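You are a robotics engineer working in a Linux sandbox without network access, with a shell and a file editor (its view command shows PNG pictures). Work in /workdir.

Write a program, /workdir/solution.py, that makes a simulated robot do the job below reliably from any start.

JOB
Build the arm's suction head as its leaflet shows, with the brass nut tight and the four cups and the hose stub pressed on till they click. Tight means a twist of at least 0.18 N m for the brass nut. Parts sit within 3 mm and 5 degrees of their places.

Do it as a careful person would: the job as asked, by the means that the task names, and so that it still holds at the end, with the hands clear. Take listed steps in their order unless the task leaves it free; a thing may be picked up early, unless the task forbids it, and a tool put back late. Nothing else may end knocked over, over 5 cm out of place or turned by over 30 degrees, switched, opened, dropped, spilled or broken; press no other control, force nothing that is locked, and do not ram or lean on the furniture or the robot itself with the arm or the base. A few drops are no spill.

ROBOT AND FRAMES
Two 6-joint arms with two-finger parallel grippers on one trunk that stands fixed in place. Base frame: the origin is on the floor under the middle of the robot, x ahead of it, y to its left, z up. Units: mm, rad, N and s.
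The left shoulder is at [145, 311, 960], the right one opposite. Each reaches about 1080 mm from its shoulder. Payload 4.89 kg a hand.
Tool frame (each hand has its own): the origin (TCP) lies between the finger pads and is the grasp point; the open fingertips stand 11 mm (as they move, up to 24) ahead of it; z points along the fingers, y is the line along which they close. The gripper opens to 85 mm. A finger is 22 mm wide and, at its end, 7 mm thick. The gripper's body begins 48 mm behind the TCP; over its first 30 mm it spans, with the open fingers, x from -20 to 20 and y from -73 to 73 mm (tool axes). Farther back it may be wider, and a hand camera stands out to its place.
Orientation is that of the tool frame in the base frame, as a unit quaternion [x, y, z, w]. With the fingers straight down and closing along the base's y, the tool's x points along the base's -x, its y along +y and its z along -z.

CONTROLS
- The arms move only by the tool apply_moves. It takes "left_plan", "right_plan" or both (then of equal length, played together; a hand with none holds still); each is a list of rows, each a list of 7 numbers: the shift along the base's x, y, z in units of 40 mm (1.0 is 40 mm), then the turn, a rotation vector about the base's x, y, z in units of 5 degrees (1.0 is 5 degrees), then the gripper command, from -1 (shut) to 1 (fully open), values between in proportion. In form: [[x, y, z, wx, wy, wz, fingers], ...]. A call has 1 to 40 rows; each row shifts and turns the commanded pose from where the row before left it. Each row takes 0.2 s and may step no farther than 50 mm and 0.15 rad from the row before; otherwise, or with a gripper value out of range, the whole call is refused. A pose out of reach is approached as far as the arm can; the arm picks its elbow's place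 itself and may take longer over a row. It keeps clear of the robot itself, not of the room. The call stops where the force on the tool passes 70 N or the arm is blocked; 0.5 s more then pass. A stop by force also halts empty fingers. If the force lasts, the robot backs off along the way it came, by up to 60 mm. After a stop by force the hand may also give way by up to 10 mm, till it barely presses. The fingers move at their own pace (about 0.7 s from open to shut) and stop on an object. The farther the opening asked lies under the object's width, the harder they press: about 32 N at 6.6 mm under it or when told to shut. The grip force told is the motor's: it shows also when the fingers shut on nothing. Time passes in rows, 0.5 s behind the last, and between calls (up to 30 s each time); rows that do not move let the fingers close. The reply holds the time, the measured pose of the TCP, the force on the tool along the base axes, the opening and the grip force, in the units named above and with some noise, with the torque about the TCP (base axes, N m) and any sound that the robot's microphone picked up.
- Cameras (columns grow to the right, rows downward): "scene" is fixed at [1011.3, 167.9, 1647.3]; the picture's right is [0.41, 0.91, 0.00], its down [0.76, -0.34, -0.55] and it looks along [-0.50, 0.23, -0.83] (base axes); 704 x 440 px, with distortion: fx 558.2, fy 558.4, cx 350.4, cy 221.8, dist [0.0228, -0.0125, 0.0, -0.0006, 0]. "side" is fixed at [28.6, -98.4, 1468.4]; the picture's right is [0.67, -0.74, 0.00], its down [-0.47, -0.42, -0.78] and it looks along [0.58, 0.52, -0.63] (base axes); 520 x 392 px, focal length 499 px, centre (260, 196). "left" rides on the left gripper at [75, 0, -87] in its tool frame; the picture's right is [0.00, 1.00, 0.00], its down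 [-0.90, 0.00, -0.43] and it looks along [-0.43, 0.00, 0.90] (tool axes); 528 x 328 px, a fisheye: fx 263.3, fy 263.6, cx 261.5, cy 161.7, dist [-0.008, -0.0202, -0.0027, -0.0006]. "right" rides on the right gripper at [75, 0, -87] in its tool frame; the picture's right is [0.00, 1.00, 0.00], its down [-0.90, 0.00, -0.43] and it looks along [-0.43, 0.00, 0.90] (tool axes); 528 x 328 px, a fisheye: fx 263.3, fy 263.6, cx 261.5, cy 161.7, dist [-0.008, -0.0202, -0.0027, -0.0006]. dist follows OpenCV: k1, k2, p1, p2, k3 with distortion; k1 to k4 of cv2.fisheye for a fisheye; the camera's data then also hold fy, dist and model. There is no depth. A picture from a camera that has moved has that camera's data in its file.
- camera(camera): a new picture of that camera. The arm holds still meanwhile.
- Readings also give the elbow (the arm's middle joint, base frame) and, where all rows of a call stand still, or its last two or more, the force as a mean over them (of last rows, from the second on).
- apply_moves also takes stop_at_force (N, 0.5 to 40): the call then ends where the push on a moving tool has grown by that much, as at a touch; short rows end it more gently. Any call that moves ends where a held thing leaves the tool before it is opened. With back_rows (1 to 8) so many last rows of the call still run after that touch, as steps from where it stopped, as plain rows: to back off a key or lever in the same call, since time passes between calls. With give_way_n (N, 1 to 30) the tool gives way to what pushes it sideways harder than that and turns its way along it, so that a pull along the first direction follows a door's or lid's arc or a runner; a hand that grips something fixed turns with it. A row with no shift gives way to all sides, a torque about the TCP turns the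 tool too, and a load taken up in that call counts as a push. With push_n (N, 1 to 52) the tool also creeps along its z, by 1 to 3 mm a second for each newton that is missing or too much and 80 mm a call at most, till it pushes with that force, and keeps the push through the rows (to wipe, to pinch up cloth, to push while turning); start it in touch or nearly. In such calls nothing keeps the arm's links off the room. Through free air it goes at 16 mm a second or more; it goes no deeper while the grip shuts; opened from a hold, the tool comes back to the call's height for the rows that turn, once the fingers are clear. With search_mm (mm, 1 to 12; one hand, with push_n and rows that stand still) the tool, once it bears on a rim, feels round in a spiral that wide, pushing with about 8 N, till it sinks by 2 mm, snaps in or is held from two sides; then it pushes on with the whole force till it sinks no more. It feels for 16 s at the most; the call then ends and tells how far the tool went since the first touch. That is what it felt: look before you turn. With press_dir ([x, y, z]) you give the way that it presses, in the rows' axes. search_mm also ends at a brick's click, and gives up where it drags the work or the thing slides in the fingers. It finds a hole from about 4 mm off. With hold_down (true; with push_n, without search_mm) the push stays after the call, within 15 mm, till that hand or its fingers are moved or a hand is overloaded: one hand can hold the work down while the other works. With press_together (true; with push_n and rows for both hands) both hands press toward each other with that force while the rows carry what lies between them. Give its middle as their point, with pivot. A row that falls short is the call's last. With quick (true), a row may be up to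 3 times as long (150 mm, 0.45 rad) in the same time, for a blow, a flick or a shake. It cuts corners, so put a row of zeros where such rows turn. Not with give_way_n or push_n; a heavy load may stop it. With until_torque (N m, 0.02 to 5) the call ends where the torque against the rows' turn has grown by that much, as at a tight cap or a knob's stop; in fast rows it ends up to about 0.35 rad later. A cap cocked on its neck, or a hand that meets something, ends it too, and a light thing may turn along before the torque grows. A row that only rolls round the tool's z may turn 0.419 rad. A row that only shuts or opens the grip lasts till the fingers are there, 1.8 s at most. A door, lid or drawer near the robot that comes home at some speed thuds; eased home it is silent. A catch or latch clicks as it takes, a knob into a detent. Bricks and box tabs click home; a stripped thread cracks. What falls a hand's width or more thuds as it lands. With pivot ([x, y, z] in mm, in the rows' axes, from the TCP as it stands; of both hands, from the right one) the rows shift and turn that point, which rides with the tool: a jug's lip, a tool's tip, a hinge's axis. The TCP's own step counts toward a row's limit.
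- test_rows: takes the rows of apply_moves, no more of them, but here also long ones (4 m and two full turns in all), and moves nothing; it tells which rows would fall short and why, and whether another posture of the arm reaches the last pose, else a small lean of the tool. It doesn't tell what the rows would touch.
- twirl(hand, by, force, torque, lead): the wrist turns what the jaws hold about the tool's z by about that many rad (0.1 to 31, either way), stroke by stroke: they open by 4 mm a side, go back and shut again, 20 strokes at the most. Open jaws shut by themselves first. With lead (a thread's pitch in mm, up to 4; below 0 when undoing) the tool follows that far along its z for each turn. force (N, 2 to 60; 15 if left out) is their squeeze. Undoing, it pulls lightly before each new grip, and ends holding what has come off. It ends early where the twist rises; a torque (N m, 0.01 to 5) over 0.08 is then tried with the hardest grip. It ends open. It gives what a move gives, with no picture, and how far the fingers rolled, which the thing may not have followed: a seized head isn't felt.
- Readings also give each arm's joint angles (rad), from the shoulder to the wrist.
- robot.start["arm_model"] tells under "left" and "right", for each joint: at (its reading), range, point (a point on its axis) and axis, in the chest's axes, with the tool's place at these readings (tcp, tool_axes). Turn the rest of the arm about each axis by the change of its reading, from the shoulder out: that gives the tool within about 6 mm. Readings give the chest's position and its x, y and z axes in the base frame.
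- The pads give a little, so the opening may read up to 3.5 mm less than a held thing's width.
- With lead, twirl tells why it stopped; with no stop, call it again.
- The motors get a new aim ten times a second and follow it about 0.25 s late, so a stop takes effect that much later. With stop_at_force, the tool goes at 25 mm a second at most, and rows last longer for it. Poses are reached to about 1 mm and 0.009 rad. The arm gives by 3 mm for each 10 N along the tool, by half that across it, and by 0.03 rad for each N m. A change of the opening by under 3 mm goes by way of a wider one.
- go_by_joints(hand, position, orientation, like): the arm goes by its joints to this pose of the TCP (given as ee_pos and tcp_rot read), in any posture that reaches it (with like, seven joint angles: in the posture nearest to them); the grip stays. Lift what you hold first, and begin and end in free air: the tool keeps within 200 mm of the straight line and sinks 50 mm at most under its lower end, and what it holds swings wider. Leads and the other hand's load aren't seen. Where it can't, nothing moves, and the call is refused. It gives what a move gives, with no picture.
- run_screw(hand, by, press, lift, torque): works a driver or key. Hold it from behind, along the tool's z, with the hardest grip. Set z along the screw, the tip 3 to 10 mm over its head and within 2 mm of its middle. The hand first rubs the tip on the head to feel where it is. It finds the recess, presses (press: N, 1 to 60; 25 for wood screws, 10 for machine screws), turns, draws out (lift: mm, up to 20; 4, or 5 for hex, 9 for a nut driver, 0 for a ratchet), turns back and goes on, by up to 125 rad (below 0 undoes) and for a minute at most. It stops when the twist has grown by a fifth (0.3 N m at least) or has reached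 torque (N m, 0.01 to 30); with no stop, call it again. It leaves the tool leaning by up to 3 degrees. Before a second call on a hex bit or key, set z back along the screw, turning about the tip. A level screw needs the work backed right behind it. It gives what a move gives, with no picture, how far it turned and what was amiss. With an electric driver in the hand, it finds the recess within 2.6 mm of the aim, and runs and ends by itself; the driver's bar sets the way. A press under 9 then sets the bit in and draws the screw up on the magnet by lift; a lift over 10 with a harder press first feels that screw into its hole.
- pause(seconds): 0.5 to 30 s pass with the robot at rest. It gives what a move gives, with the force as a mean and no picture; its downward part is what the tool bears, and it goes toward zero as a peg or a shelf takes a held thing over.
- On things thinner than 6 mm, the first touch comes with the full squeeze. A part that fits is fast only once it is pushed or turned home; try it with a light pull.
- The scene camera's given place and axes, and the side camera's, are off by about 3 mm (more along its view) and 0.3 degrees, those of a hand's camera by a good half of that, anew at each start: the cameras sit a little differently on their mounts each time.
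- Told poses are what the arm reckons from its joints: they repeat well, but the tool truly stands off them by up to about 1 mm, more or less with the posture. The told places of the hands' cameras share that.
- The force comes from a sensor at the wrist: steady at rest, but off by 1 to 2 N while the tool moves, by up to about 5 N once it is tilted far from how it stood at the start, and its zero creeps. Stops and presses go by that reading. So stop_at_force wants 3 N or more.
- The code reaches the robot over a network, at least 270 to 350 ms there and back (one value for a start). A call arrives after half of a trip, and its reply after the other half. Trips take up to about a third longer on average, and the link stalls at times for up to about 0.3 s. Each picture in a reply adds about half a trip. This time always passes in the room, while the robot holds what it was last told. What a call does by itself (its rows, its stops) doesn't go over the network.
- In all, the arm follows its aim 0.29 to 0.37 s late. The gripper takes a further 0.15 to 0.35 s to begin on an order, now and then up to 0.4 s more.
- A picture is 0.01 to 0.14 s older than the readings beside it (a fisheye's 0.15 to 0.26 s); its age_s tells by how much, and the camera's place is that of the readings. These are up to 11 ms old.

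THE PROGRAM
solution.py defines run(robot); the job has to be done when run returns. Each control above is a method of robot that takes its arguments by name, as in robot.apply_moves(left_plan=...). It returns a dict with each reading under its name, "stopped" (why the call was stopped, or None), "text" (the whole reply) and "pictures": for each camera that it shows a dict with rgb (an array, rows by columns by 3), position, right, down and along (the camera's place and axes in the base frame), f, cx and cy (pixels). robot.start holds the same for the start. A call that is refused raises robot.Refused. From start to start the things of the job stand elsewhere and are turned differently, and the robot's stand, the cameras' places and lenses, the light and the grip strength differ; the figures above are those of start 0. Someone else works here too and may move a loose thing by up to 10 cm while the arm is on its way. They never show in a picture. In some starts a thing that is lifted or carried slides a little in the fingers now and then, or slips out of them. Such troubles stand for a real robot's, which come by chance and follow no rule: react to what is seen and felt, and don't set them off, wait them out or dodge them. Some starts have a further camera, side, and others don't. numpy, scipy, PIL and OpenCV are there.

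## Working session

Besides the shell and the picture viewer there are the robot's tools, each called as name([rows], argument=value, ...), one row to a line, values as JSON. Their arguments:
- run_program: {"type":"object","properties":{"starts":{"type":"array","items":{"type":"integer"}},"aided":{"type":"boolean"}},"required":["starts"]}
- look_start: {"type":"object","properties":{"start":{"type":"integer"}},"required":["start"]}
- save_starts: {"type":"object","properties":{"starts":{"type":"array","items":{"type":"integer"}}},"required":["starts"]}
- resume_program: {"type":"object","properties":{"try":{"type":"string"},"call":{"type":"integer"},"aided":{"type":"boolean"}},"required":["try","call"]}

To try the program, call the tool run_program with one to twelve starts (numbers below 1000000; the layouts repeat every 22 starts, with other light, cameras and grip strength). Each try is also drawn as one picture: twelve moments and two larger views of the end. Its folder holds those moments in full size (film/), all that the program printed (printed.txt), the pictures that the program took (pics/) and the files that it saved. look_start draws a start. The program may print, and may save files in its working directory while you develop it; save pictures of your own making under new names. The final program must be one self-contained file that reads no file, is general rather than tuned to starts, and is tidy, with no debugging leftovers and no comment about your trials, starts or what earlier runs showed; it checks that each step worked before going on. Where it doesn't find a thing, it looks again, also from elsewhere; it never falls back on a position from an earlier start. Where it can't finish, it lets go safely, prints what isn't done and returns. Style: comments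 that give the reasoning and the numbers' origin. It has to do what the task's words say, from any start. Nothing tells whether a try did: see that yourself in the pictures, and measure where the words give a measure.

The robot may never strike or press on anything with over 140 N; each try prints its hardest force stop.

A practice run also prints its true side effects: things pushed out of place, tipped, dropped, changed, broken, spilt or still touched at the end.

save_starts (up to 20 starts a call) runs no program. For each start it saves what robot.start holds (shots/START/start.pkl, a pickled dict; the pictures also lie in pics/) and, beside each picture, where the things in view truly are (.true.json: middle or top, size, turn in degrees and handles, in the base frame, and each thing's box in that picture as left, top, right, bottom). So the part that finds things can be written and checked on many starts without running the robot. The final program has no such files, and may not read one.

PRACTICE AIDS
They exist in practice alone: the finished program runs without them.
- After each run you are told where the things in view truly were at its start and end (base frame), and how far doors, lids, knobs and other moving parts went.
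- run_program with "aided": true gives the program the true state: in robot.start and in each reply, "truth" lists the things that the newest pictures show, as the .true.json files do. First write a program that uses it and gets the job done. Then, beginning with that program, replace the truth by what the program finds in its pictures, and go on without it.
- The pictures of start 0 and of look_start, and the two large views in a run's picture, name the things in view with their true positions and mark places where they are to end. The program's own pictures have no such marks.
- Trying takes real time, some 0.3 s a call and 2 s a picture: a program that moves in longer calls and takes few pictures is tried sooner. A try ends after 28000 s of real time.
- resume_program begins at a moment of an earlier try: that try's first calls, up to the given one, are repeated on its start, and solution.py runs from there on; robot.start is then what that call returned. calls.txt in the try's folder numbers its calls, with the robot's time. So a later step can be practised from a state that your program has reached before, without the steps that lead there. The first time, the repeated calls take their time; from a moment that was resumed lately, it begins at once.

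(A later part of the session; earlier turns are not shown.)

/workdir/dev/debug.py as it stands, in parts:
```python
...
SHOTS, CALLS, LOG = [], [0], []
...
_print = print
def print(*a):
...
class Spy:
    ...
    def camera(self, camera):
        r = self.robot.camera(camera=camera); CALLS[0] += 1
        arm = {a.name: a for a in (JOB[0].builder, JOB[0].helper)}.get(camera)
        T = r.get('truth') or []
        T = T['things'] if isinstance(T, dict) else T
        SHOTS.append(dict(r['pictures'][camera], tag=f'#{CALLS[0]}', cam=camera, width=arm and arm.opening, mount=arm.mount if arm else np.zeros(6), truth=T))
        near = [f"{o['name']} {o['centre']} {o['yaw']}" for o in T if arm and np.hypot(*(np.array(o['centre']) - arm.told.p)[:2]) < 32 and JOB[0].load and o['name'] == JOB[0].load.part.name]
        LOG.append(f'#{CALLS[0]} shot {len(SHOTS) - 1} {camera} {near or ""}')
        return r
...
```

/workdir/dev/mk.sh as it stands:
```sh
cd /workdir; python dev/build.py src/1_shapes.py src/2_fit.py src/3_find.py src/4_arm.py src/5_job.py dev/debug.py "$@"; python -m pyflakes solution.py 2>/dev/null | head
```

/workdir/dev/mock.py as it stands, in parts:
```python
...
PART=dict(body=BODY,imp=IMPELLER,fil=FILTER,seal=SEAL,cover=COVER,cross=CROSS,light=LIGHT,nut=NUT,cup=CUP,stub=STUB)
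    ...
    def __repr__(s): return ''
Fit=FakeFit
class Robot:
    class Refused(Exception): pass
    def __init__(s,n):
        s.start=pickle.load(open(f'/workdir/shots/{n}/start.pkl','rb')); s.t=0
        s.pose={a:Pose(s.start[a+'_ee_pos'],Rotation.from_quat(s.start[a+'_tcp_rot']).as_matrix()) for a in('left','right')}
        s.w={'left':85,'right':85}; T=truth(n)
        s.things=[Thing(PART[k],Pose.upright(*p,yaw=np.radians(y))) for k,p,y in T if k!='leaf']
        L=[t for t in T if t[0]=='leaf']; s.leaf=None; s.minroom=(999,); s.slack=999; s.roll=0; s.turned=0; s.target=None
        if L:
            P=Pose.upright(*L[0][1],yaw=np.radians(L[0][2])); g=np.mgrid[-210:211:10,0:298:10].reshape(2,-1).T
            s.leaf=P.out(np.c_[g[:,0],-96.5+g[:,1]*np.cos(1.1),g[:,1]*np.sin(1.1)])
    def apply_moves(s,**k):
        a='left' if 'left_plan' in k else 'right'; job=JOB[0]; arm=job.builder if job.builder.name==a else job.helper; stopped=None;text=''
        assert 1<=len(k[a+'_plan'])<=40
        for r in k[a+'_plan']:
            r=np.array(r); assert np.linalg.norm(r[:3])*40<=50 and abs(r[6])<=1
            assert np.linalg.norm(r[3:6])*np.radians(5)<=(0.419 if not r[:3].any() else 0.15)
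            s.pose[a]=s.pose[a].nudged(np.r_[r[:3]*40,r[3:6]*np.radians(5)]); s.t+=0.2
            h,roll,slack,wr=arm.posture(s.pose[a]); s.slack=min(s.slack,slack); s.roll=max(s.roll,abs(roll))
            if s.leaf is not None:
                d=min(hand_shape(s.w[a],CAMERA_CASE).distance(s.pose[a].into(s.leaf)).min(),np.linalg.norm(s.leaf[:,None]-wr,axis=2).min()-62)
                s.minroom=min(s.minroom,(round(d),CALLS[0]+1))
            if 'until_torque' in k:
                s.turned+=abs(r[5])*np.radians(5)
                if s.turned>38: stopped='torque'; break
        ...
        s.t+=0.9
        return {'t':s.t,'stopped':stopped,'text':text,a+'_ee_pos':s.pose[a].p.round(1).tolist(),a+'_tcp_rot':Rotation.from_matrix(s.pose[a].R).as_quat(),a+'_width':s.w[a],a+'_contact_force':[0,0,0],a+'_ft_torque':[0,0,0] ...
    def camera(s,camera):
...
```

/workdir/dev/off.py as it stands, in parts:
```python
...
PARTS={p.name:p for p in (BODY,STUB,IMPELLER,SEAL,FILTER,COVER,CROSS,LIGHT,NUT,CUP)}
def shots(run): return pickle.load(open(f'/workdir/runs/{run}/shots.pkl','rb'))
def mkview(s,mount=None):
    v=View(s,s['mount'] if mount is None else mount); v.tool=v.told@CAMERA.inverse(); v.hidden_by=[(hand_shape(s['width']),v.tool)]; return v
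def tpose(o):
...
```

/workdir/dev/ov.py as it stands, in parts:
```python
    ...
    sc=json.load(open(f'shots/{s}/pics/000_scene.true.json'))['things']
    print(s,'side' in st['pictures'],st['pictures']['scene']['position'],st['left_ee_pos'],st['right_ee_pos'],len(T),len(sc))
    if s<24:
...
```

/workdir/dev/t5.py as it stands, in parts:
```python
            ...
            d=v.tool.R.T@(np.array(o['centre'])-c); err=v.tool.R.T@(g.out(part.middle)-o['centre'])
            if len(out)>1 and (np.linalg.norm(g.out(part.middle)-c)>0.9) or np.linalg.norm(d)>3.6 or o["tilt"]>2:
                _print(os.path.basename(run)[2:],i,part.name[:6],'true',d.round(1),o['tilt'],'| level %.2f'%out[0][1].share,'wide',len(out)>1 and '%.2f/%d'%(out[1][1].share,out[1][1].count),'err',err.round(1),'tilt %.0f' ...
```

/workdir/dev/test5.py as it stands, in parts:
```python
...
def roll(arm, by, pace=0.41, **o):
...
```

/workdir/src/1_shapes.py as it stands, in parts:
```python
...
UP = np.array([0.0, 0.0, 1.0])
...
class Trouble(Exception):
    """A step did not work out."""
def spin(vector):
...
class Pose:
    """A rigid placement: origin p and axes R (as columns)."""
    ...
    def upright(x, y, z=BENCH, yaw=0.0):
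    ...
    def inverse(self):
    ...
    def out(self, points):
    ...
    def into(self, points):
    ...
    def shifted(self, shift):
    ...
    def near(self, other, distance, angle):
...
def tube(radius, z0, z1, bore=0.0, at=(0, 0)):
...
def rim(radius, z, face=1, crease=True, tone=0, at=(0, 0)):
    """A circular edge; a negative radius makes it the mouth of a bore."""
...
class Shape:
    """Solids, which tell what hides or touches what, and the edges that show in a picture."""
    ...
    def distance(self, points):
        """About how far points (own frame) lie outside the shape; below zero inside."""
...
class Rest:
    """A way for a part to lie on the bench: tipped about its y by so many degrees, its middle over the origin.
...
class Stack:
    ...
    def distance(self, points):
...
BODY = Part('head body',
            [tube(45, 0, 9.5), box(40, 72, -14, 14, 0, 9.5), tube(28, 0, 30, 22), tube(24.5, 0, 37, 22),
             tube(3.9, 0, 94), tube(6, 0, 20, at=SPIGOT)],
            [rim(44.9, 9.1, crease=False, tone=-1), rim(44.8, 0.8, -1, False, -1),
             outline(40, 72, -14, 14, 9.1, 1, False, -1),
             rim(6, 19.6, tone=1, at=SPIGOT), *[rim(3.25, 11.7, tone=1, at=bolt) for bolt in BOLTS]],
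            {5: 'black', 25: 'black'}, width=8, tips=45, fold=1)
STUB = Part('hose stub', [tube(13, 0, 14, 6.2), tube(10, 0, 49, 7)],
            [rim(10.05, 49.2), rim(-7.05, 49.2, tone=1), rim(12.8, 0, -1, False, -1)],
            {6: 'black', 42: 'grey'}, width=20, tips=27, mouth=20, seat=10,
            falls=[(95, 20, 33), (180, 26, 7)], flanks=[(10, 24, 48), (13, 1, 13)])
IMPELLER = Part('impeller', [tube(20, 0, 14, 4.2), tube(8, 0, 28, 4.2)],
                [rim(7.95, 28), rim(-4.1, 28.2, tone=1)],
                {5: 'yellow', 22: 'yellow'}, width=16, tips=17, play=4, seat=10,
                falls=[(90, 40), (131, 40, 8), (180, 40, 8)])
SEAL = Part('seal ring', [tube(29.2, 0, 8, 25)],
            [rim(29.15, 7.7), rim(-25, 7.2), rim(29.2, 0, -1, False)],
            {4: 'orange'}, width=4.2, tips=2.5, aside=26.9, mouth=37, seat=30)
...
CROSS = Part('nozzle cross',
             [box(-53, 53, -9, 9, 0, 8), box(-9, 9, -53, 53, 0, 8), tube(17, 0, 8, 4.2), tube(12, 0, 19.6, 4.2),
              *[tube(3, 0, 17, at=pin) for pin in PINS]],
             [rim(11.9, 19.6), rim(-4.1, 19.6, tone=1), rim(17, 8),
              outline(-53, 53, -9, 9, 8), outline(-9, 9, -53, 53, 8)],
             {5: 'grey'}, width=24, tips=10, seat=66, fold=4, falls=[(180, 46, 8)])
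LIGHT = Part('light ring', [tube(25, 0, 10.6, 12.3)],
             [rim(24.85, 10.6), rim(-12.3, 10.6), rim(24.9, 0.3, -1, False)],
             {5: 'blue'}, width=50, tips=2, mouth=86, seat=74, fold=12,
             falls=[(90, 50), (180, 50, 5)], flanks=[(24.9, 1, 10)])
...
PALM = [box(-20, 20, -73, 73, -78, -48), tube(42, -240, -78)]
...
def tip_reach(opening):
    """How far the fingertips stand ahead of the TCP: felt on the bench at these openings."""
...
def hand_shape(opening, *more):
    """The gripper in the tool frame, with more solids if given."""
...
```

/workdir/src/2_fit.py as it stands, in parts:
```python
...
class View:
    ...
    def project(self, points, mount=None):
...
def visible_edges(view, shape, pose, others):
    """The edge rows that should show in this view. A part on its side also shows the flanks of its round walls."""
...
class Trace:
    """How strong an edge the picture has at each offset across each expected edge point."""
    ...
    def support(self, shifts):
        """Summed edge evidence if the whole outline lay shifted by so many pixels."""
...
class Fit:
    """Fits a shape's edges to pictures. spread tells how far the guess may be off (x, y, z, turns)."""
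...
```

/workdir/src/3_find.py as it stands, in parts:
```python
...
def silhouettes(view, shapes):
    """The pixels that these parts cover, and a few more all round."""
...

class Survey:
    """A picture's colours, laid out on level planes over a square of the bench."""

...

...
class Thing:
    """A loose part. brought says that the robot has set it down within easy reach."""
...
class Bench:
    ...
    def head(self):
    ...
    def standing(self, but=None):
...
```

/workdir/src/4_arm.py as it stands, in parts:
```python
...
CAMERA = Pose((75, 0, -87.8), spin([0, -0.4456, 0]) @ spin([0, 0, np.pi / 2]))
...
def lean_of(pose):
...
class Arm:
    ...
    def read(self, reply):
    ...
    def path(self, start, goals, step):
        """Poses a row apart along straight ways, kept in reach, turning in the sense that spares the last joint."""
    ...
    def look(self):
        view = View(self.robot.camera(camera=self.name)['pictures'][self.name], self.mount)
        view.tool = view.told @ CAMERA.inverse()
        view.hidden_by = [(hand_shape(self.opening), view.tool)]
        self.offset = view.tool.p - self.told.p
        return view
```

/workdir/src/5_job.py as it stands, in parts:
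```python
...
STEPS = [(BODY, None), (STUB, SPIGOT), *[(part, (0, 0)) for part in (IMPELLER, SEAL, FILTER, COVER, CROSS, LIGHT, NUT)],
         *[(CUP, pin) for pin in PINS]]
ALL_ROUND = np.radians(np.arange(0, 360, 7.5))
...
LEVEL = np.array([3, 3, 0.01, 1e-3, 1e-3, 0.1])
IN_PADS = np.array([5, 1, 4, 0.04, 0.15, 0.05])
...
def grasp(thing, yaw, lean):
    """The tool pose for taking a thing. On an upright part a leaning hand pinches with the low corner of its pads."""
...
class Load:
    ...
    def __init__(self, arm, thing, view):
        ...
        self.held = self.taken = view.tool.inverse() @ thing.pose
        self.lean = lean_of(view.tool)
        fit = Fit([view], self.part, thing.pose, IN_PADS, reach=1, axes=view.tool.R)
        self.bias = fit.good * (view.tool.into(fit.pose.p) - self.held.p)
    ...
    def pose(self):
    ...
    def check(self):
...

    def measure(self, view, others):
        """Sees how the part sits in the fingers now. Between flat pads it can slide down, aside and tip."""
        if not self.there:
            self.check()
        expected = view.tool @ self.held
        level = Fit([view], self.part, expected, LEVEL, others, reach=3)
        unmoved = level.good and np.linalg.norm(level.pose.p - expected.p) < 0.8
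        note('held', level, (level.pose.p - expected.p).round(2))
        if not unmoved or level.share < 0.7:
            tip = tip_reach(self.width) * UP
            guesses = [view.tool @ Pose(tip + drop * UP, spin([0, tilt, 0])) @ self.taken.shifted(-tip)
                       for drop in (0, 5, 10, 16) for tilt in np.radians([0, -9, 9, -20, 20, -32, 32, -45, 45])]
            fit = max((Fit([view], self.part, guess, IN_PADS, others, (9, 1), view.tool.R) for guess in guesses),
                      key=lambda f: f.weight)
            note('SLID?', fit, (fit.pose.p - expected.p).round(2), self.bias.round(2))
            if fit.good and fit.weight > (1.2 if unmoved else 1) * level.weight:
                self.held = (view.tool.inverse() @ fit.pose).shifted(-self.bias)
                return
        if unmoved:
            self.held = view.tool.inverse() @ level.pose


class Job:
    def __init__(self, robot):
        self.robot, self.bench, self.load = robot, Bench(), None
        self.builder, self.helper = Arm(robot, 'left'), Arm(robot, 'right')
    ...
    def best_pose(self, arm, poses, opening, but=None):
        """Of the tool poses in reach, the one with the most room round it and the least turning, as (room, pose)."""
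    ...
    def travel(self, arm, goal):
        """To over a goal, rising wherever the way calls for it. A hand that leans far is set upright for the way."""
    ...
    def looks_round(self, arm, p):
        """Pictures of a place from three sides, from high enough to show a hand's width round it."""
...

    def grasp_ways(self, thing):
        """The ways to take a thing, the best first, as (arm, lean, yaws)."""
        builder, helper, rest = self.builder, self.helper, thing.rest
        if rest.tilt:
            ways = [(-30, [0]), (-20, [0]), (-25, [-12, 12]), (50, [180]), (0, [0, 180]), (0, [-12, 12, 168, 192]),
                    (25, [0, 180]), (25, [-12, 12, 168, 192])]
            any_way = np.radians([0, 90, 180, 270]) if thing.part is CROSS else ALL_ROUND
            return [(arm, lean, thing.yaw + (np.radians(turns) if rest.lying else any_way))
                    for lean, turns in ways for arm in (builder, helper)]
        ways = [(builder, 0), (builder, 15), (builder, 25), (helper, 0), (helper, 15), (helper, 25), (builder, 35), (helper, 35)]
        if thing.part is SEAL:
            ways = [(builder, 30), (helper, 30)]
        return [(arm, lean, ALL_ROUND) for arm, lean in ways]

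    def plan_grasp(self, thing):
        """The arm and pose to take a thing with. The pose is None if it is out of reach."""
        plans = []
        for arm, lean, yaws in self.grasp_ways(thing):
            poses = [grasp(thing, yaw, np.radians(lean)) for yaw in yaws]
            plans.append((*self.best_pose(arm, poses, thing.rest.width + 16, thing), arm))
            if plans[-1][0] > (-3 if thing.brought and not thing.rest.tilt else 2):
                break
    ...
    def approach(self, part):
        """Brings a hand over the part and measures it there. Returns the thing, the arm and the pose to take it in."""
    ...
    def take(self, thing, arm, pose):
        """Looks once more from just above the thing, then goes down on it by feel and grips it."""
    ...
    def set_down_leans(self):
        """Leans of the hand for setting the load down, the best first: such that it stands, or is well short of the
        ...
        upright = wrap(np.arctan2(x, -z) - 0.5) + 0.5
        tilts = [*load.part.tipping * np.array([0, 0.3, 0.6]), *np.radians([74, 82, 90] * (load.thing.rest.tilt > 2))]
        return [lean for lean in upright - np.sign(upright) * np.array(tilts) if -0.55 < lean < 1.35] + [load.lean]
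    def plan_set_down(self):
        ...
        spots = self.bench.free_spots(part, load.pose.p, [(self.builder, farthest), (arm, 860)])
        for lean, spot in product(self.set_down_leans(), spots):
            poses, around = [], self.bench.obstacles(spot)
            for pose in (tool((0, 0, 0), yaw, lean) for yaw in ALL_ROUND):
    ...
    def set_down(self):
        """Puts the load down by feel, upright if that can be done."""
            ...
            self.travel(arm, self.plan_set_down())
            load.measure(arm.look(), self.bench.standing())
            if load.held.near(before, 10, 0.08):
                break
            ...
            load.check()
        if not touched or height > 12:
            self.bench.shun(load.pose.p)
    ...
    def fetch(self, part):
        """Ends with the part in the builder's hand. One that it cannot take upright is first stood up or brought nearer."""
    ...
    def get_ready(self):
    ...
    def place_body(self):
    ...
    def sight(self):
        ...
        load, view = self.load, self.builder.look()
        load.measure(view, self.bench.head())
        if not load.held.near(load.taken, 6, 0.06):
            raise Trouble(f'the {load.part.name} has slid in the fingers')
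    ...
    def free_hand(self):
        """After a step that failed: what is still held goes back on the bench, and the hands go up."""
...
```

View /workdir/dev/a.png

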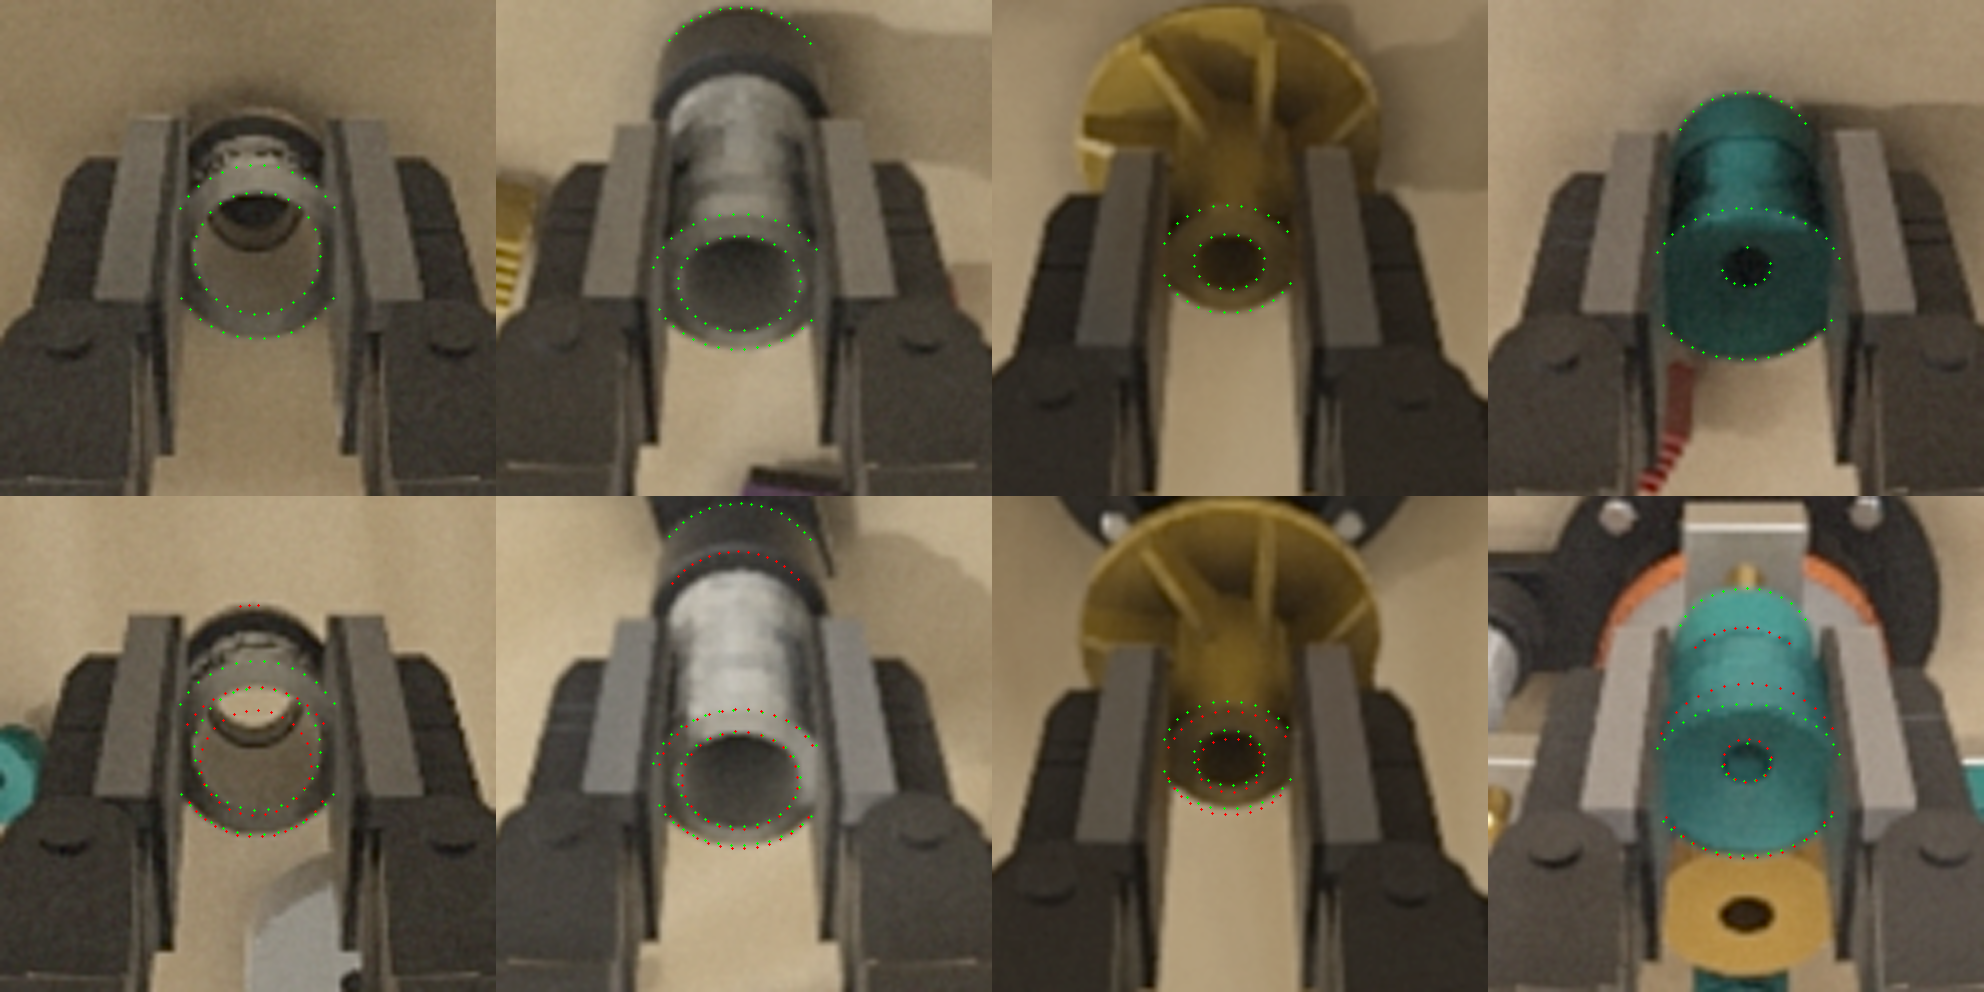

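```bash
cd /workdir && cat > dev/t7.py <<'E'
exec(open('/workdir/dev/off.py').read())
import glob,re,os
note=lambda *a: None
def creases(view):
    logs = np.log(cv2.GaussianBlur(view.rgb, (0, 0), 0.7) + 8)
    change = np.linalg.norm(cv2.Sobel(logs, cv2.CV_32F, 0, 1), axis=2)
    return change / (change + 0.5)
def mask_of(view,part,pose):
    mask=np.uint8(silhouettes(view,[(part,pose)])); mask=cv2.erode(mask,np.ones((5,5)))
    hand,tool=view.hidden_by[0]
    for middle,half,_ in hand.solids[2:]:
        corners=middle+(half+0.8)*list(product((-1,1),repeat=3))
        cv2.fillConvexPoly(mask,cv2.convexHull(np.int32(view.project(tool.out(corners)))),0)
    return mask>0
rows={}
for run in sorted(glob.glob('/workdir/runs/'+sys.argv[1])):
    if not os.path.exists(run+'/log.txt'): continue
    S=shots(os.path.basename(run)); part=BODY; g=None
    for l in open(run+'/log.txt'):
        if '=====' in l: part=PARTS[l.split('=====')[1].strip()]
        m=re.match(r'#\d+ shot (\d+)',l)
        if m: i=int(m[1])
        m=re.match(r'\s+gripped \[(.*?)\] yaw (\S+)',l)
        if m:
            g=mkview(S[i]); pose=Pose.upright(*np.array(m[1].split(),float),np.radians(float(m[2]))); held=g.tool.inverse()@pose; mask=mask_of(g,part,pose); c0=creases(g)[mask]
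            o0=min([o for o in S[i]['truth'] if o['name']==part.name],key=lambda o:np.linalg.norm(o['centre']-pose.p),default=None)
        if re.match(r'\s+held ',l) and g and o0:
            v=mkview(S[i]); c=(v.tool@held).out(part.middle); T=[o for o in S[i]['truth'] if o['name']==part.name]
            if not T: continue
            o=min(T,key=lambda o:np.linalg.norm(o['centre']-c)); d=v.tool.into(o['centre'])-g.tool.into(o0['centre'])
            c1=creases(v); sh=np.arange(-20,21); cor=np.array([np.corrcoef(c0,np.roll(c1,s,axis=0)[mask])[0,1] for s in sh])
            b=sh[cor.argmax()]
            if b==0 and np.linalg.norm(d)<2.5: rows.setdefault(part.name,[]).append(cor[20])
            else: _print(os.path.basename(run)[2:],i,part.name[:6],d.round(1),o['tilt'],'shift',b,'%.2f at0 %.2f'%(cor.max(),cor[20]))
for k,v in rows.items(): _print(k,len(v),np.sort(v).round(2)[:5],np.median(v).round(2))
E
python dev/t7.py "02[45]_*"
```

```text
4_start0 58 suctio [-1.4  2.5 -0.9] 0 shift 0 0.53 at0 0.53
4_start0 61 suctio [-1.2  2.5  0. ] 0 shift 0 0.54 at0 0.54
4_start0 64 suctio [-1.5  2.3 -0.8] 0 shift 0 0.53 at0 0.53
4_start0 72 suctio [-0.4  3.  -0.2] 0 shift -1 0.57 at0 0.56
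4_start1 50 brass  [ 2.6 -0.6  4.6] 2 shift 7 0.75 at0 0.09
4_start1 51 brass  [  3.   -0.7 -13.8] 0 shift -17 0.69 at0 -0.06
4_start12 28 filter [0.5 0.8 0.1] 0 shift 1 0.60 at0 0.60
4_start3 69 brass  [-0.2 -0.4  4.2] 2 shift 4 0.73 at0 0.19
4_start3 70 brass  [ -0.3  -0.7 -13.9] 1 shift -20 0.76 at0 -0.05
5_start1 40 seal r [-0.5 -0.3  0.5] 1 shift -1 0.48 at0 0.46
5_start13 4 head b [-0.2  0.3  0.2] 1 shift 1 0.76 at0 0.75
5_start2 75 suctio [ 2.3 -0.9  0.6] 0 shift 0 0.56 at0 0.56
5_start4 70 suctio [ 6.9  1.1 18.2] 11 shift -18 0.13 at0 -0.07
5_start4 71 suctio [-3.8  1.   6.2] 45 shift 16 0.23 at0 -0.23
5_start4 72 suctio [-2.3  0.6  4.7] 44 shift 18 0.21 at0 -0.10
5_start5 31 impell [-0.4 -0.2 -0.4] 0 shift -18 0.16 at0 0.14
5_start6 23 impell [ 0.8 -0.9  0.2] 0 shift -1 0.27 at0 0.23
5_start6 36 impell [ 0.9  0.5 -0.1] 1 shift -11 0.20 at0 0.17
5_start8 27 impell [ 0.  -0.6 -1.1] 1 shift -18 0.11 at0 0.07
5_start8 40 impell [-1.4  0.  -0.3] 0 shift -18 0.15 at0 0.11
hose stub 25 [0.54 0.56 0.59 0.59 0.6 ] 0.7
impeller 22 [0.31 0.42 0.52 0.56 0.56] 0.67
seal ring 11 [0.33 0.38 0.41 0.44 0.47] 0.48
pleated filter 16 [0.49 0.6  0.6  0.61 0.63] 0.69
filter cover 11 [0.42 0.49 0.5  0.54 0.56] 0.58
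nozzle cross 11 [0.39 0.43 0.45 0.45 0.49] 0.51
light ring 14 [0.59 0.71 0.71 0.73 0.73] 0.76
brass nut 11 [0.69 0.74 0.74 0.75 0.77] 0.78
suction cup 26 [0.46 0.48 0.49 0.52 0.53] 0.57
head body 3 [0.61 0.63 0.76] 0.63
```

```bash
cd /workdir && cat > dev/t8.py <<'E'
exec(open('/workdir/dev/off.py').read())
import glob,re,os
res={}
for run in sorted(glob.glob('/workdir/runs/025_*')):
    S=shots(os.path.basename(run)); part=BODY
    for l in open(run+'/log.txt'):
        if '=====' in l: part=PARTS[l.split('=====')[1].strip()]
        m=re.match(r'#\d+ shot (\d+)',l)
        if m: i=int(m[1])
        m=re.match(r'\s+(close|gripped) \[(.*?)\] yaw (\S+)',l)
        if m and part in (STUB,IMPELLER) and S[i]['mount'].any():
            pose=Pose.upright(*np.array(m[2].split(),float)); v=mkview(S[i])
            if pose.p[2]>741: continue
            for name,mk,vals in ((('stub z',lambda x:rim(10.1,x,-1,False,1),np.arange(14.1,21,0.5)),) if part is STUB else (('imp r',lambda x:rim(x,0,-1,False),np.arange(19.6,21.1,0.2)),)):
                row=[]
                for x in vals:
                    sh=Shape(part.solids,[mk(x)]); sh.flanks=()
                    rows=visible_edges(v,sh,pose,[])
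                    if len(rows)<5: row.append(np.nan); continue
                    t=Trace(v,rows,pose,3); row.append(t.support(np.zeros((1,2)))[0]/len(rows))
                res.setdefault(name,(vals,[]))[1].append(row)
for k,(vals,r) in res.items(): _print(k,len(r),dict(zip(vals.round(1).tolist(),np.nanmean(r,axis=0).round(2).tolist())))
E
python dev/t8.py
```

```text
stub z 40 {14.1: 0.45, 14.6: 0.56, 15.1: 0.65, 15.6: 0.71, 16.1: 0.74, 16.6: 0.75, 17.1: 0.75, 17.6: 0.74, 18.1: 0.7, 18.6: 0.64, 19.1: 0.53, 19.6: 0.42, 20.1: 0.34, 20.6: 0.29}
imp r 32 {19.6: 0.4399999976158142, 19.8: 0.44999998807907104, 20.0: 0.46000000834465027, 20.2: 0.4699999988079071, 20.4: 0.4699999988079071, 20.6: 0.5, 20.8: 0.5199999809265137, 21.0: 0.5299999713897705}
```

```bash
cd /workdir && sed -i 's/np.arange(19.6,21.1,0.2)/np.arange(19.2,23.1,0.3)/' dev/t8.py && python dev/t8.py | tail -1 | sed 's/\(0\.[0-9][0-9]\)[0-9]*/\1/g'; python - <<'E'
import json
t=json.load(open('/workdir/shots/0/pics/000_scene.true.json'))
for o in t['things']:
    print(o['name'],o['size'],end='; ')
E
```

```text
imp r 32 {19.2: nan, 19.5: nan, 19.8: 0.45, 20.1: 0.46, 20.4: 0.47, 20.7: 0.51, 21.0: 0.53, 21.3: 0.52, 21.6: 0.45, 21.9: 0.36, 22.2: 0.27, 22.5: 0.23, 22.8: 0.23, 23.1: 0.25}
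head body [117.0, 90.0, 94.0]; impeller [42.0, 42.0, 28.0]; pleated filter [40.0, 40.0, 24.0]; seal ring [59.0, 59.0, 8.0]; filter cover [56.0, 56.0, 28.0]; nozzle cross [106.0, 106.0, 20.0]; light ring [50.0, 50.0, 11.0]; brass nut [29.0, 29.0, 14.0]; suction cup [21.0, 21.0, 29.0]; suction cup [21.0, 21.0, 29.0]; suction cup [21.0, 21.0, 29.0]; suction cup [21.0, 21.0, 29.0]; hose stub [26.0, 26.0, 49.0]; /workdir/dev/t8.py:22: RuntimeWarning: Mean of empty slice
  for k,(vals,r) in res.items(): _print(k,len(r),dict(zip(vals.round(1).tolist(),np.nanmean(r,axis=0).round(2).tolist())))
```

```bash
cd /workdir && python - <<'E'
p='src/1_shapes.py'; s=open(p).read()
s=s.replace("[tube(13, 0, 14, 6.2), tube(10, 0, 49, 7)]","[tube(13, 0, 16.5, 6.2), tube(10, 0, 49, 7)]")
s=s.replace("rim(-7.05, 49.2, tone=1), rim(12.8, 0, -1, False, -1)]","rim(-7.05, 49.2, tone=1), rim(10.1, 16.9, -1, False, 1), rim(12.8, 0, -1, False, -1)]")
s=s.replace("[tube(20, 0, 14, 4.2), tube(8, 0, 28, 4.2)]","[tube(21, 0, 14, 4.2), tube(8, 0, 28, 4.2)]")
s=s.replace("[rim(7.95, 28), rim(-4.1, 28.2, tone=1)]","[rim(7.95, 28), rim(-4.1, 28.2, tone=1), rim(21, 0, -1, False)]")
s=s.replace("falls=[(90, 40), (131, 40, 8), (180, 40, 8)]","falls=[(90, 42), (131, 42, 8), (180, 42, 8)]")
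open(p,'w').write(s)

p='src/3_find.py'; s=open(p).read()
s=s.replace('''class Survey:''','''class Snapshot:
    """How a held part looks in the hand's camera. As that rides with the fingers, it stays so unless the part slides,
    which shows as a shift up or down the picture."""

    def __init__(self, view, part, pose):
        mask = cv2.erode(np.uint8(silhouettes(view, [(part, pose)])), np.ones((5, 5)))
        for middle, half, _ in view.hand.solids[len(PALM):]:
            corners = view.tool.out(middle + (half + 0.8) * list(product((-1, 1), repeat=3)))
            cv2.fillConvexPoly(mask, cv2.convexHull(np.int32(view.project(corners))), 0)
        self.mask = mask > 0
        self.then = self.creases(view)[self.mask]

    @staticmethod
    def creases(view):
        """How sharply the picture changes from row to row, faint and strong edges counting much alike."""
        change = np.linalg.norm(cv2.Sobel(np.log(cv2.GaussianBlur(view.rgb, (0, 0), 0.7) + 8), -1, 0, 1), axis=2)
        return change / (change + 0.5)

    def matches(self, view):
        now = self.creases(view)
        likeness = {rows: np.corrcoef(self.then, np.roll(now, rows, axis=0)[self.mask])[0, 1] for rows in range(-20, 21)}
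        best = max(likeness, key=likeness.get)
        note('snapshot', best, likeness[best])
        return abs(best) <= 1 and likeness[best] > 0.22


class Survey:''')
open(p,'w').write(s)

p='src/4_arm.py'; s=open(p).read()
s=s.replace('''        view.tool = view.told @ CAMERA.inverse()
        view.hidden_by = [(hand_shape(self.opening), view.tool)]
''','''        view.tool, view.hand = view.told @ CAMERA.inverse(), hand_shape(self.opening)
        view.hidden_by = [(view.hand, view.tool)]
''')
open(p,'w').write(s)
p='dev/off.py'; s=open(p).read()
s=s.replace("v.hidden_by=[(hand_shape(s['width']),v.tool)]","v.hand=hand_shape(s['width'] or 0); v.hidden_by=[(v.hand,v.tool)]*(s['cam']!='scene')")
open(p,'w').write(s)

p='src/5_job.py'; s=open(p).read()
s=s.replace('''        self.lean = lean_of(view.tool)
''','''        self.lean, self.snapshot = lean_of(view.tool), Snapshot(view, self.part, thing.pose)
''')
a=s.index('    def measure(self, view'); b=s.index('class Job:')
s=s[:a]+'''    def measure(self, view, others):
        """Sees how the part sits in the fingers now. Between flat pads it can slide down, aside and tip.
        False if it has moved and cannot be made out."""
        if not self.there:
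            self.check()
        expected = view.tool @ self.held
        if self.snapshot.matches(view):
            fit = Fit([view], self.part, expected, LEVEL, others, reach=1.5)
            note('held', fit, (fit.pose.p - expected.p).round(2))
            if fit.good and fit.pose.near(expected, 0.8, 0.1):
                self.held = view.tool.inverse() @ fit.pose
            return True
        tip = tip_reach(self.width) * UP
        guesses = [view.tool @ Pose(tip + drop * UP, spin([0, tilt, 0])) @ self.taken.shifted(-tip)
                   for drop in (0, 5, 10, 16) for tilt in np.radians([0, -9, 9, -20, 20, -32, 32, -45, 45])]
        fit = max((Fit([view], self.part, guess, IN_PADS, others, (9, 1), view.tool.R) for guess in guesses),
                  key=lambda f: f.weight)
        note('SLID', fit, (fit.pose.p - expected.p).round(2), self.bias.round(2))
        if fit.good:
            self.held = (view.tool.inverse() @ fit.pose).shifted(-self.bias)
            self.snapshot = Snapshot(view, self.part, fit.pose)
        return fit.good


'''+s[b:]
s=s.replace('''        load.measure(view, self.bench.head())
        if not load.held.near(load.taken, 6, 0.06):''','''        if not (load.measure(view, self.bench.head()) and load.held.near(load.taken, 6, 0.06)):''')
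s=s.replace('''            load.measure(arm.look(), self.bench.standing())
            if load.held''','''            seen = load.measure(arm.look(), self.bench.standing())
            if load.held''')
s=s.replace("if not touched or height > 12:","if not touched or height > (12 if seen else 25):")
open(p,'w').write(s)

p='dev/debug.py'; s=open(p).read()
s=s.replace('''near = [f"{o['name']} {o['centre']} {o['yaw']}" for o in T if''','''near = [f"{o['name']} {o['centre']} {o['yaw']} t{o['tilt']}" for o in T if''')
open(p,'w').write(s)
E
cat > dev/flip.py <<'E'

PLANS = __PLANS__
def _truth(job, part, near):
    r = job.robot.camera(camera='scene'); T = SHOTS[-1]['truth'] + SHOTS[-2]['truth']
    return min((o for o in T if o['name'] == part.name), key=lambda o: np.linalg.norm((o['centre'] - near)[:2]))
def tip_over(job, thing, lean2):
    part, arm = thing.part, job.builder
    if thing.rest.tilt:
        yaws = thing.yaw + np.pi + np.radians([0, 10, -10])
    else:
        hold = {STUB: 33, IMPELLER: 8, LIGHT: 5, CROSS: 14}.get(part, 15)
        thing.rest = Rest(part, 1e-4, {IMPELLER: 42}.get(part, part.width), hold); thing.rest.lying = False; thing.rest.pose = Pose(); yaws = ALL_ROUND
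    arm.asked = thing.rest.width + 16
    room, pose = job.best_pose(arm, [grasp(thing, y, np.radians(-30)) for y in yaws], arm.asked, thing)
    if pose is None: raise Trouble('no flip grasp')
    job.travel(arm, pose); job.take(thing, arm, pose)
    job.set_down_leans = lambda: [np.radians(lean2), np.radians(lean2 - 6)]
    job.set_down(); del job.set_down_leans
    new = job.bench.loose[-1]
    for v in job.looks_round(arm, new.place):
        note('FALLEN', part.name, len(SHOTS) - 1)
    o = _truth(job, part, new.place); note('TRUTH', o); _print(part.name, o['centre'], o['tilt'], o['yaw'])
    return new
def _run(robot):
    job = Job(robot); job.get_ready(); job.place_body()
    key = min(PLANS, key=lambda k: np.linalg.norm(np.subtract(k, robot.start['left_ee_pos'] + robot.start['right_ee_pos'])))
    P = {p.name[-4:]: p for p, _ in STEPS}
    for name, flips in PLANS[key]:
        part = P[name]; note('=====', part.name)
        try:
            thing, arm, pose = job.approach(part)
            if job.builder.distance(thing.place) > 780:
                job.take(thing, arm, pose); job.set_down(); thing, arm, pose = job.approach(part)
            for k in range(flips):
                if k:
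                    thing, arm, pose = job.approach(part)
                thing = tip_over(job, thing, 76 if part in (LIGHT, CROSS) else 58)
            job.fetch(part); job.set_down()
            job.builder.look(); o = _truth(job, part, job.bench.loose[-1].place); _print('   after', o['centre'], o['tilt'])
            job.bench.loose[-1].brought = False
        except Trouble as t:
            print('FAILED', part.name, t); job.free_hand()
E
cat > dev/mkflip.py <<'E'
import pickle,sys
P=eval(sys.argv[1]); out={}
for n,v in P.items():
    s=pickle.load(open(f'/workdir/shots/{n}/start.pkl','rb')); out[tuple(s['left_ee_pos']+s['right_ee_pos'])]=v
assert len(out)==len(P)
open('/workdir/dev/flip_x.py','w').write(open('/workdir/dev/flip.py').read().replace('__PLANS__',repr(out)))
E
python dev/mkflip.py "{0:[(' cup',1),('stub',1),('ring',1)],1:[(' cup',2),('lter',1),(' nut',1)],2:[('over',2),('ller',1)],3:[('ross',1),('ller',2),('lter',2)]}" ; sh dev/mk.sh; python dev/t5.py "02[45]_*" 2>&1 | cut -c1-150
```

```text
Traceback (most recent call last):
  File "/workdir/dev/t5.py", line 25, in <module>
    _print(os.path.basename(run)[2:],i,part.name[:6],'true',d.round(1),o['tilt'],'| level %.2f'%out[0][1].share,'wide',len(out)>1 and '%.2f/%d'%(out[1
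                                                                                                ^^^^^^^^^^^^^^^
AttributeError: 'int' object has no attribute 'share'
```

```bash
cd /workdir && python - <<'E'
s=open('dev/t5.py').read()
s=s.replace("if len(out)>1 and (np.linalg.norm(g.out(part.middle)-c)>0.9) or np.linalg.norm(d)>3.6 or o[\"tilt\"]>2:","if len(out)>1 and out[1][0]=='SLID':")
s=s.replace("'| level %.2f'%out[0][1].share,","")
open('dev/t5.py','w').write(s)
s=open('dev/mock.py').read()
s=s.replace("Thing(PART[k],Pose.upright","Thing(PART[k].upright,Pose.upright")
s=s.replace("Fit=FakeFit","Fit=FakeFit\nSnapshot.matches=lambda s,v:True")
s=s.replace("a+'_ft_torque':[0,0,0],","a+'_ft_torque':[0,0,0],a+'_finger_force':30,")
open('dev/mock.py','w').write(s)
E
python dev/t5.py "02[45]_*" 2>&1 | cut -c1-150; time python dev/mock.py "[0,1,18,13]" -v 2>&1 | cut -c1-400
```

```text
4_start1 50 brass  true [2.4 0.1 4.6] 2 wide 0.89/93 err [-1.3  0.2 -0.7] tilt 1 0.6s
4_start1 51 brass  true [  2.8  -0.1 -13.8] 0 wide 0.51/89 err [-6.8  0.1 13.7] tilt 15 0.4s
4_start3 69 brass  true [0.7 1.  4.2] 2 wide 0.83/92 err [-0.9 -0.8 -0.4] tilt 1 0.6s
4_start3 70 brass  true [  0.5   0.7 -13.9] 1 wide 0.52/75 err [-5.9 -0.4 13.5] tilt 17 0.4s
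5_start4 70 suctio true [ 7.3  0.  17.8] 11 wide 0.75/55 err [ 0.2  0.4 -1.8] tilt 16 0.5s
5_start4 71 suctio true [-3.4 -0.1  5.7] 45 wide 0.72/47 err [1.6 0.4 0.1] tilt 33 0.3s
5_start5 31 impell true [-0.5 -0.6  3.9] 0 wide 0.90/61 err [-3.5 -0.6  2.7] tilt 4 0.4s
5_start6 36 impell true [0.1 3.6 4.2] 1 wide 0.45/64 err [-0.1 -3.6 -4.2] tilt 0 0.3s
5_start8 27 impell true [-3.2 -0.7  5.3] 1 wide 0.89/61 err [-1.6  0.4  2.7] tilt 3 0.4s
5_start8 40 impell true [-3.6  0.1  3.5] 0 wide 0.84/61 err [-1.7 -0.5  3.4] tilt 4 0.4s
Traceback (most recent call last):
  File "/workdir/dev/mock.py", line 58, in <module>
    try: _run(Spy(R))
         ~~~~^^^^^^^^
  File "<string>", line 1442, in run
  File "<string>", line 1429, in build
  File "<string>", line 1230, in place_body
  File "<string>", line 1178, in set_down
  File "<string>", line 1157, in plan_set_down
  File "<string>", line 1148, in set_down_leans
TypeError: can't multiply sequence by non-int of type 'numpy.bool'
Traceback (most recent call last):
  File "/workdir/dev/mock.py", line 58, in <module>
    try: _run(Spy(R))
         ~~~~^^^^^^^^
  File "<string>", line 1442, in run
  File "<string>", line 1429, in build
  File "<string>", line 1388, in mount
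  File "<string>", line 1207, in fetch
  File "<string>", line 1178, in set_down
  File "<string>", line 1157, in plan_set_down
  File "<string>", line 1148, in set_down_leans
TypeError: can't multiply sequence by non-int of type 'numpy.bool'
Traceback (most recent call last):
  File "/workdir/dev/mock.py", line 58, in <module>
    try: _run(Spy(R))
         ~~~~^^^^^^^^
  File "<string>", line 1442, in run
  File "<string>", line 1429, in build
  File "<string>", line 1230, in place_body
  File "<string>", line 1178, in set_down
  File "<string>", line 1157, in plan_set_down
  File "<string>", line 1148, in set_down_leans
TypeError: can't multiply sequence by non-int of type 'numpy.bool'
The suction head is built.
0 left t=369 cpu=8 leaf (32, 21) slack 116 roll 2.95 relays 0 NOT 0 ['    room -4.29']
     
1 right t=15 cpu=6 leaf (71, 7) slack 9 roll 1.82 relays 0 NOT 0 []
      | head body right 15.0 room 15.0 d 908.84
18 left t=38 cpu=6 leaf (999,) slack 16 roll 2.61 relays 0 NOT 0 []
      | hose stub left 25.0 room 15.0 d 968.79
13 left t=13 cpu=6 leaf (138, 2) slack 29 roll 0.45 relays 0 NOT 0 []
     
real	0m27.477s
user	0m26.505s
sys	0m1.260s
```

```bash
cd /workdir && sed -i 's/\[74, 82, 90\] \* (load.thing.rest.tilt > 2))/[74, 82, 90] if load.thing.rest.tilt > 2 else [])/; s/for drop in (0, 5, 10, 16) for/for drop in (-12, -6, 0, 5, 10, 16) for/' src/5_job.py && sh dev/mk.sh && wc -l src/*.py && time python dev/mock.py "[0,1,18,13,5,8]" -v 2>&1 | cut -c1-400; grep -B8 "room -" /tmp/mock0.txt | cut -c1-150
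```

```text
  256 src/1_shapes.py
  187 src/2_fit.py
  282 src/3_find.py
  142 src/4_arm.py
  583 src/5_job.py
 1450 total
The suction head is built.
0 left t=369 cpu=8 leaf (32, 21) slack 116 roll 2.95 relays 0 NOT 0 ['    room -4.29']
     
The suction head is built.
1 right t=407 cpu=8 leaf (39, 36) slack 9 roll 2.95 relays 2 NOT 0 ['    room -4.4']
      | head body right 15.0 room 15.0 d 908.84 | hose stub right 15.0 room 15.0 d 899.08 | hose stub right 15.0 room 15.0 d 902.62
Trying again: the nozzle cross could not be stood up within reach.
Trying again: the nozzle cross could not be stood up within reach.
Trying again: the nozzle cross could not be stood up within reach.
Trying again: the nozzle cross could not be stood up within reach.
Trying again: the nozzle cross could not be stood up within reach.
Giving up: the nozzle cross could not be stood up within reach. Not done: nozzle cross, light ring, brass nut, suction cup, suction cup, suction cup, suction cup.
18 left t=762 cpu=14 leaf (999,) slack 8 roll 2.62 relays 38 NOT 0 ['    room -4.49']
      | hose stub left 25.0 room 15.0 d 968.79 | pleated filter left 15.0 room 15.0 d 939.94 | nozzle cross left 15.0 room 15.0 d 663.86 | nozzle cross left 15.0 room 15.0 d 655.83 | nozzle cross left 15.0 room 15.0 d 655.83 | nozzle cross left 15.0 room 15.0 d 655.83 | nozzle cross left 15.0 room 15.0 d 655.83 | nozzle cross left 15.0 room 15.0 d 655.83 | nozzle cross left 15.0 room 15.0 d 655.83
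The suction head is built.
13 left t=515 cpu=9 leaf (17, 283) slack 9 roll 2.95 relays 7 NOT 0 ['    room -4.36']
      | hose stub left 25.0 room 15.0 d 967.32 | hose stub left 25.0 room 15.0 d 968.67 | light ring left 15.0 room 15.0 d 907.69 | brass nut left 15.0 room 15.0 d 940.42 | suction cup left 15.0 room 15.0 d 903.07 | suction cup left 25.0 room 15.0 d 956.44 | suction cup right 15.0 room 15.0 d 941.54
The suction head is built.
5 left t=476 cpu=9 leaf (18, 267) slack 9 roll 2.95 relays 5 NOT 0 ['    room -4.4']
      | head body left 15.0 room 15.0 d 891.82 | hose stub right 25.0 room 15.0 d 991.76 | pleated filter left 15.0 room 15.0 d 895.94 | brass nut left 25.0 room 15.0 d 984.98 | suction cup left 15.0 room 15.0 d 900.71
The suction head is built.
8 right t=387 cpu=8 leaf (19, 131) slack 13 roll 2.95 relays 1 NOT 0 ['    room -4.36']
      | hose stub right 15.0 room 15.0 d 915.7 | hose stub right 15.0 room 15.0 d 922.0
#50 shot 20 left 
#51 t=79 l n=5  p=[425.4, 476.5, 784.5] y=165 F=[0, 0, 0] T=0 w=20.200000000000003 
#52 shot 21 left 
    close 
#53 t=80 l n=2 {'stop_at_force': 5} p=[425.4, 476.5, 769.0] y=165 F=[0, 0, 0] T=0 w=20.200000000000003 
#54 t=82 l n=2  p=[425.4, 476.5, 769.0] y=165 F=[0, 0, 0] T=0 w=4.2 
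#55 shot 22 left 
    gripped 
    room -4.29
real	0m57.174s
user	0m55.045s
sys	0m2.195s
```

```bash
cd /workdir && python dev/mock.py "[18]" >/dev/null 2>&1; grep -n "cross\|set down" /tmp/mock18.txt | head -12 | cut -c1-250
```

```text
32:    set down [816. 221. 794.] lean 25.0 room 15.0
137:    set down [656. 130. 773.] lean 15.0 room 15.0
202:    ===== nozzle cross
203:    plan nozzle cross left 15.0 room 15.0 distance 663.86
213:    set down [704. 297. 776.] lean 15.0 room 15.0
221:    plan nozzle cross left 15.0 room 15.0 distance 655.83
231:    set down [704. 297. 776.] lean 15.0 room 15.0
239:    plan nozzle cross left 15.0 room 15.0 distance 655.83
249:    set down [704. 297. 776.] lean 15.0 room 15.0
257:    plan nozzle cross left 15.0 room 15.0 distance 655.83
267:    set down [704. 297. 776.] lean 15.0 room 15.0
275:    plan nozzle cross left 15.0 room 15.0 distance 655.83
```

View /workdir/shots/18/pics/000_scene.png

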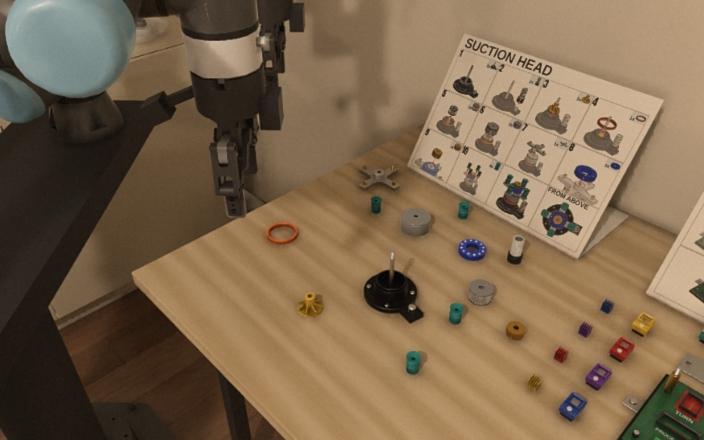

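```bash
cd /workdir && python - <<'E'
p='src/5_job.py'; s=open(p).read()
s=s.replace('''        for lean, spot in product(self.set_down_leans(), spots):
''','''        roomy = [spot for spot in spots if self.rate_grasp(Thing(part.upright, Pose(spot)), *self.grasp_ways(part.upright)[0])[0] > 4]
        for lean, spot in product(self.set_down_leans(), roomy or spots):
''')
s=s.replace('''    def grasp_ways(self, thing):
        """The ways to take a thing, the best first, as (arm, lean, yaws)."""
        builder, helper, rest = self.builder, self.helper, thing.rest
''','''    def grasp_ways(self, rest):
        """The ways to take a part that rests so, the best first, as (arm, lean in degrees, turns from its own yaw)."""
        builder, helper = self.builder, self.helper
''')
s=s.replace('''if thing.part is CROSS else ALL_ROUND
            return [(arm, lean, thing.yaw + (np.radians(turns) if rest.lying else any_way))
''','''if rest.part is CROSS else ALL_ROUND
            return [(arm, lean, np.radians(turns) if rest.lying else any_way)
''')
s=s.replace('''        if thing.part is SEAL:
            ways = [(builder, 30)''','''        if rest.part is SEAL:
            ways = [(builder, 30)''')
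s=s.replace('''    def plan_grasp(self, thing):''','''    def rate_grasp(self, thing, arm, lean, turns):
        poses = [grasp(thing, thing.yaw + turn, np.radians(lean)) for turn in turns]
        return *self.best_pose(arm, poses, thing.rest.width + 16, thing), arm

    def plan_grasp(self, thing):''')
s=s.replace('''        for arm, lean, yaws in self.grasp_ways(thing):
            poses = [grasp(thing, yaw, np.radians(lean)) for yaw in yaws]
            plans.append((*self.best_pose(arm, poses, thing.rest.width + 16, thing), arm))
''','''        for way in self.grasp_ways(thing.rest):
            plans.append(self.rate_grasp(thing, *way))
''')
open(p,'w').write(s)
E
sh dev/mk.sh && time python dev/mock.py "list(range(22))" 2>&1 | grep -v "is built" | sed "s/\['    room -4.[0-9]*'\]//" | cut -c1-200
```

```text
0 left t=369 cpu=8 leaf (32, 21) slack 116 roll 2.95 relays 0 NOT 0 
1 right t=407 cpu=9 leaf (39, 36) slack 9 roll 2.95 relays 2 NOT 0 
2 right t=409 cpu=8 leaf (21, 109) slack 14 roll 2.95 relays 2 NOT 0 
3 right t=437 cpu=9 leaf (999,) slack 17 roll 2.95 relays 3 NOT 0 
4 right t=386 cpu=9 leaf (19, 117) slack 18 roll 2.95 relays 1 NOT 0 ['    room -0.03', '    room -4.36']
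5 left t=475 cpu=11 leaf (18, 267) slack 9 roll 2.95 relays 5 NOT 0 
6 right t=477 cpu=10 leaf (46, 82) slack 11 roll 2.95 relays 6 NOT 0 
7 left t=399 cpu=16 leaf (27, 111) slack 70 roll 2.95 relays 0 NOT 4 ['    room -0.03', '    room -4.32']
8 right t=387 cpu=9 leaf (19, 131) slack 13 roll 2.95 relays 1 NOT 0 
9 right t=421 cpu=9 leaf (21, 149) slack 9 roll 2.95 relays 2 NOT 0 ['    room -5.07']
10 left t=393 cpu=8 leaf (13, 147) slack 19 roll 2.95 relays 1 NOT 0 
11 right t=458 cpu=9 leaf (999,) slack 9 roll 2.95 relays 4 NOT 0 
12 left t=368 cpu=8 leaf (19, 184) slack 129 roll 2.95 relays 0 NOT 0 
13 left t=514 cpu=12 leaf (17, 283) slack 9 roll 2.95 relays 7 NOT 0 
14 right t=459 cpu=9 leaf (999,) slack 9 roll 2.95 relays 4 NOT 0 
15 left t=489 cpu=10 leaf (22, 170) slack 8 roll 2.95 relays 5 NOT 0 
16 right t=433 cpu=10 leaf (12, 147) slack 12 roll 2.95 relays 3 NOT 0 
17 right t=420 cpu=9 leaf (31, 87) slack 17 roll 2.95 relays 2 NOT 0 
18 left t=505 cpu=11 leaf (999,) slack 8 roll 2.95 relays 6 NOT 0 
19 right t=412 cpu=9 leaf (999,) slack 13 roll 2.95 relays 2 NOT 0 
20 right t=381 cpu=8 leaf (36, 85) slack 42 roll 2.95 relays 0 NOT 0 
21 left t=372 cpu=8 leaf (23, 101) slack 75 roll 2.95 relays 0 NOT 0 
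real	3m28.094s
user	3m20.203s
sys	0m7.308s
```

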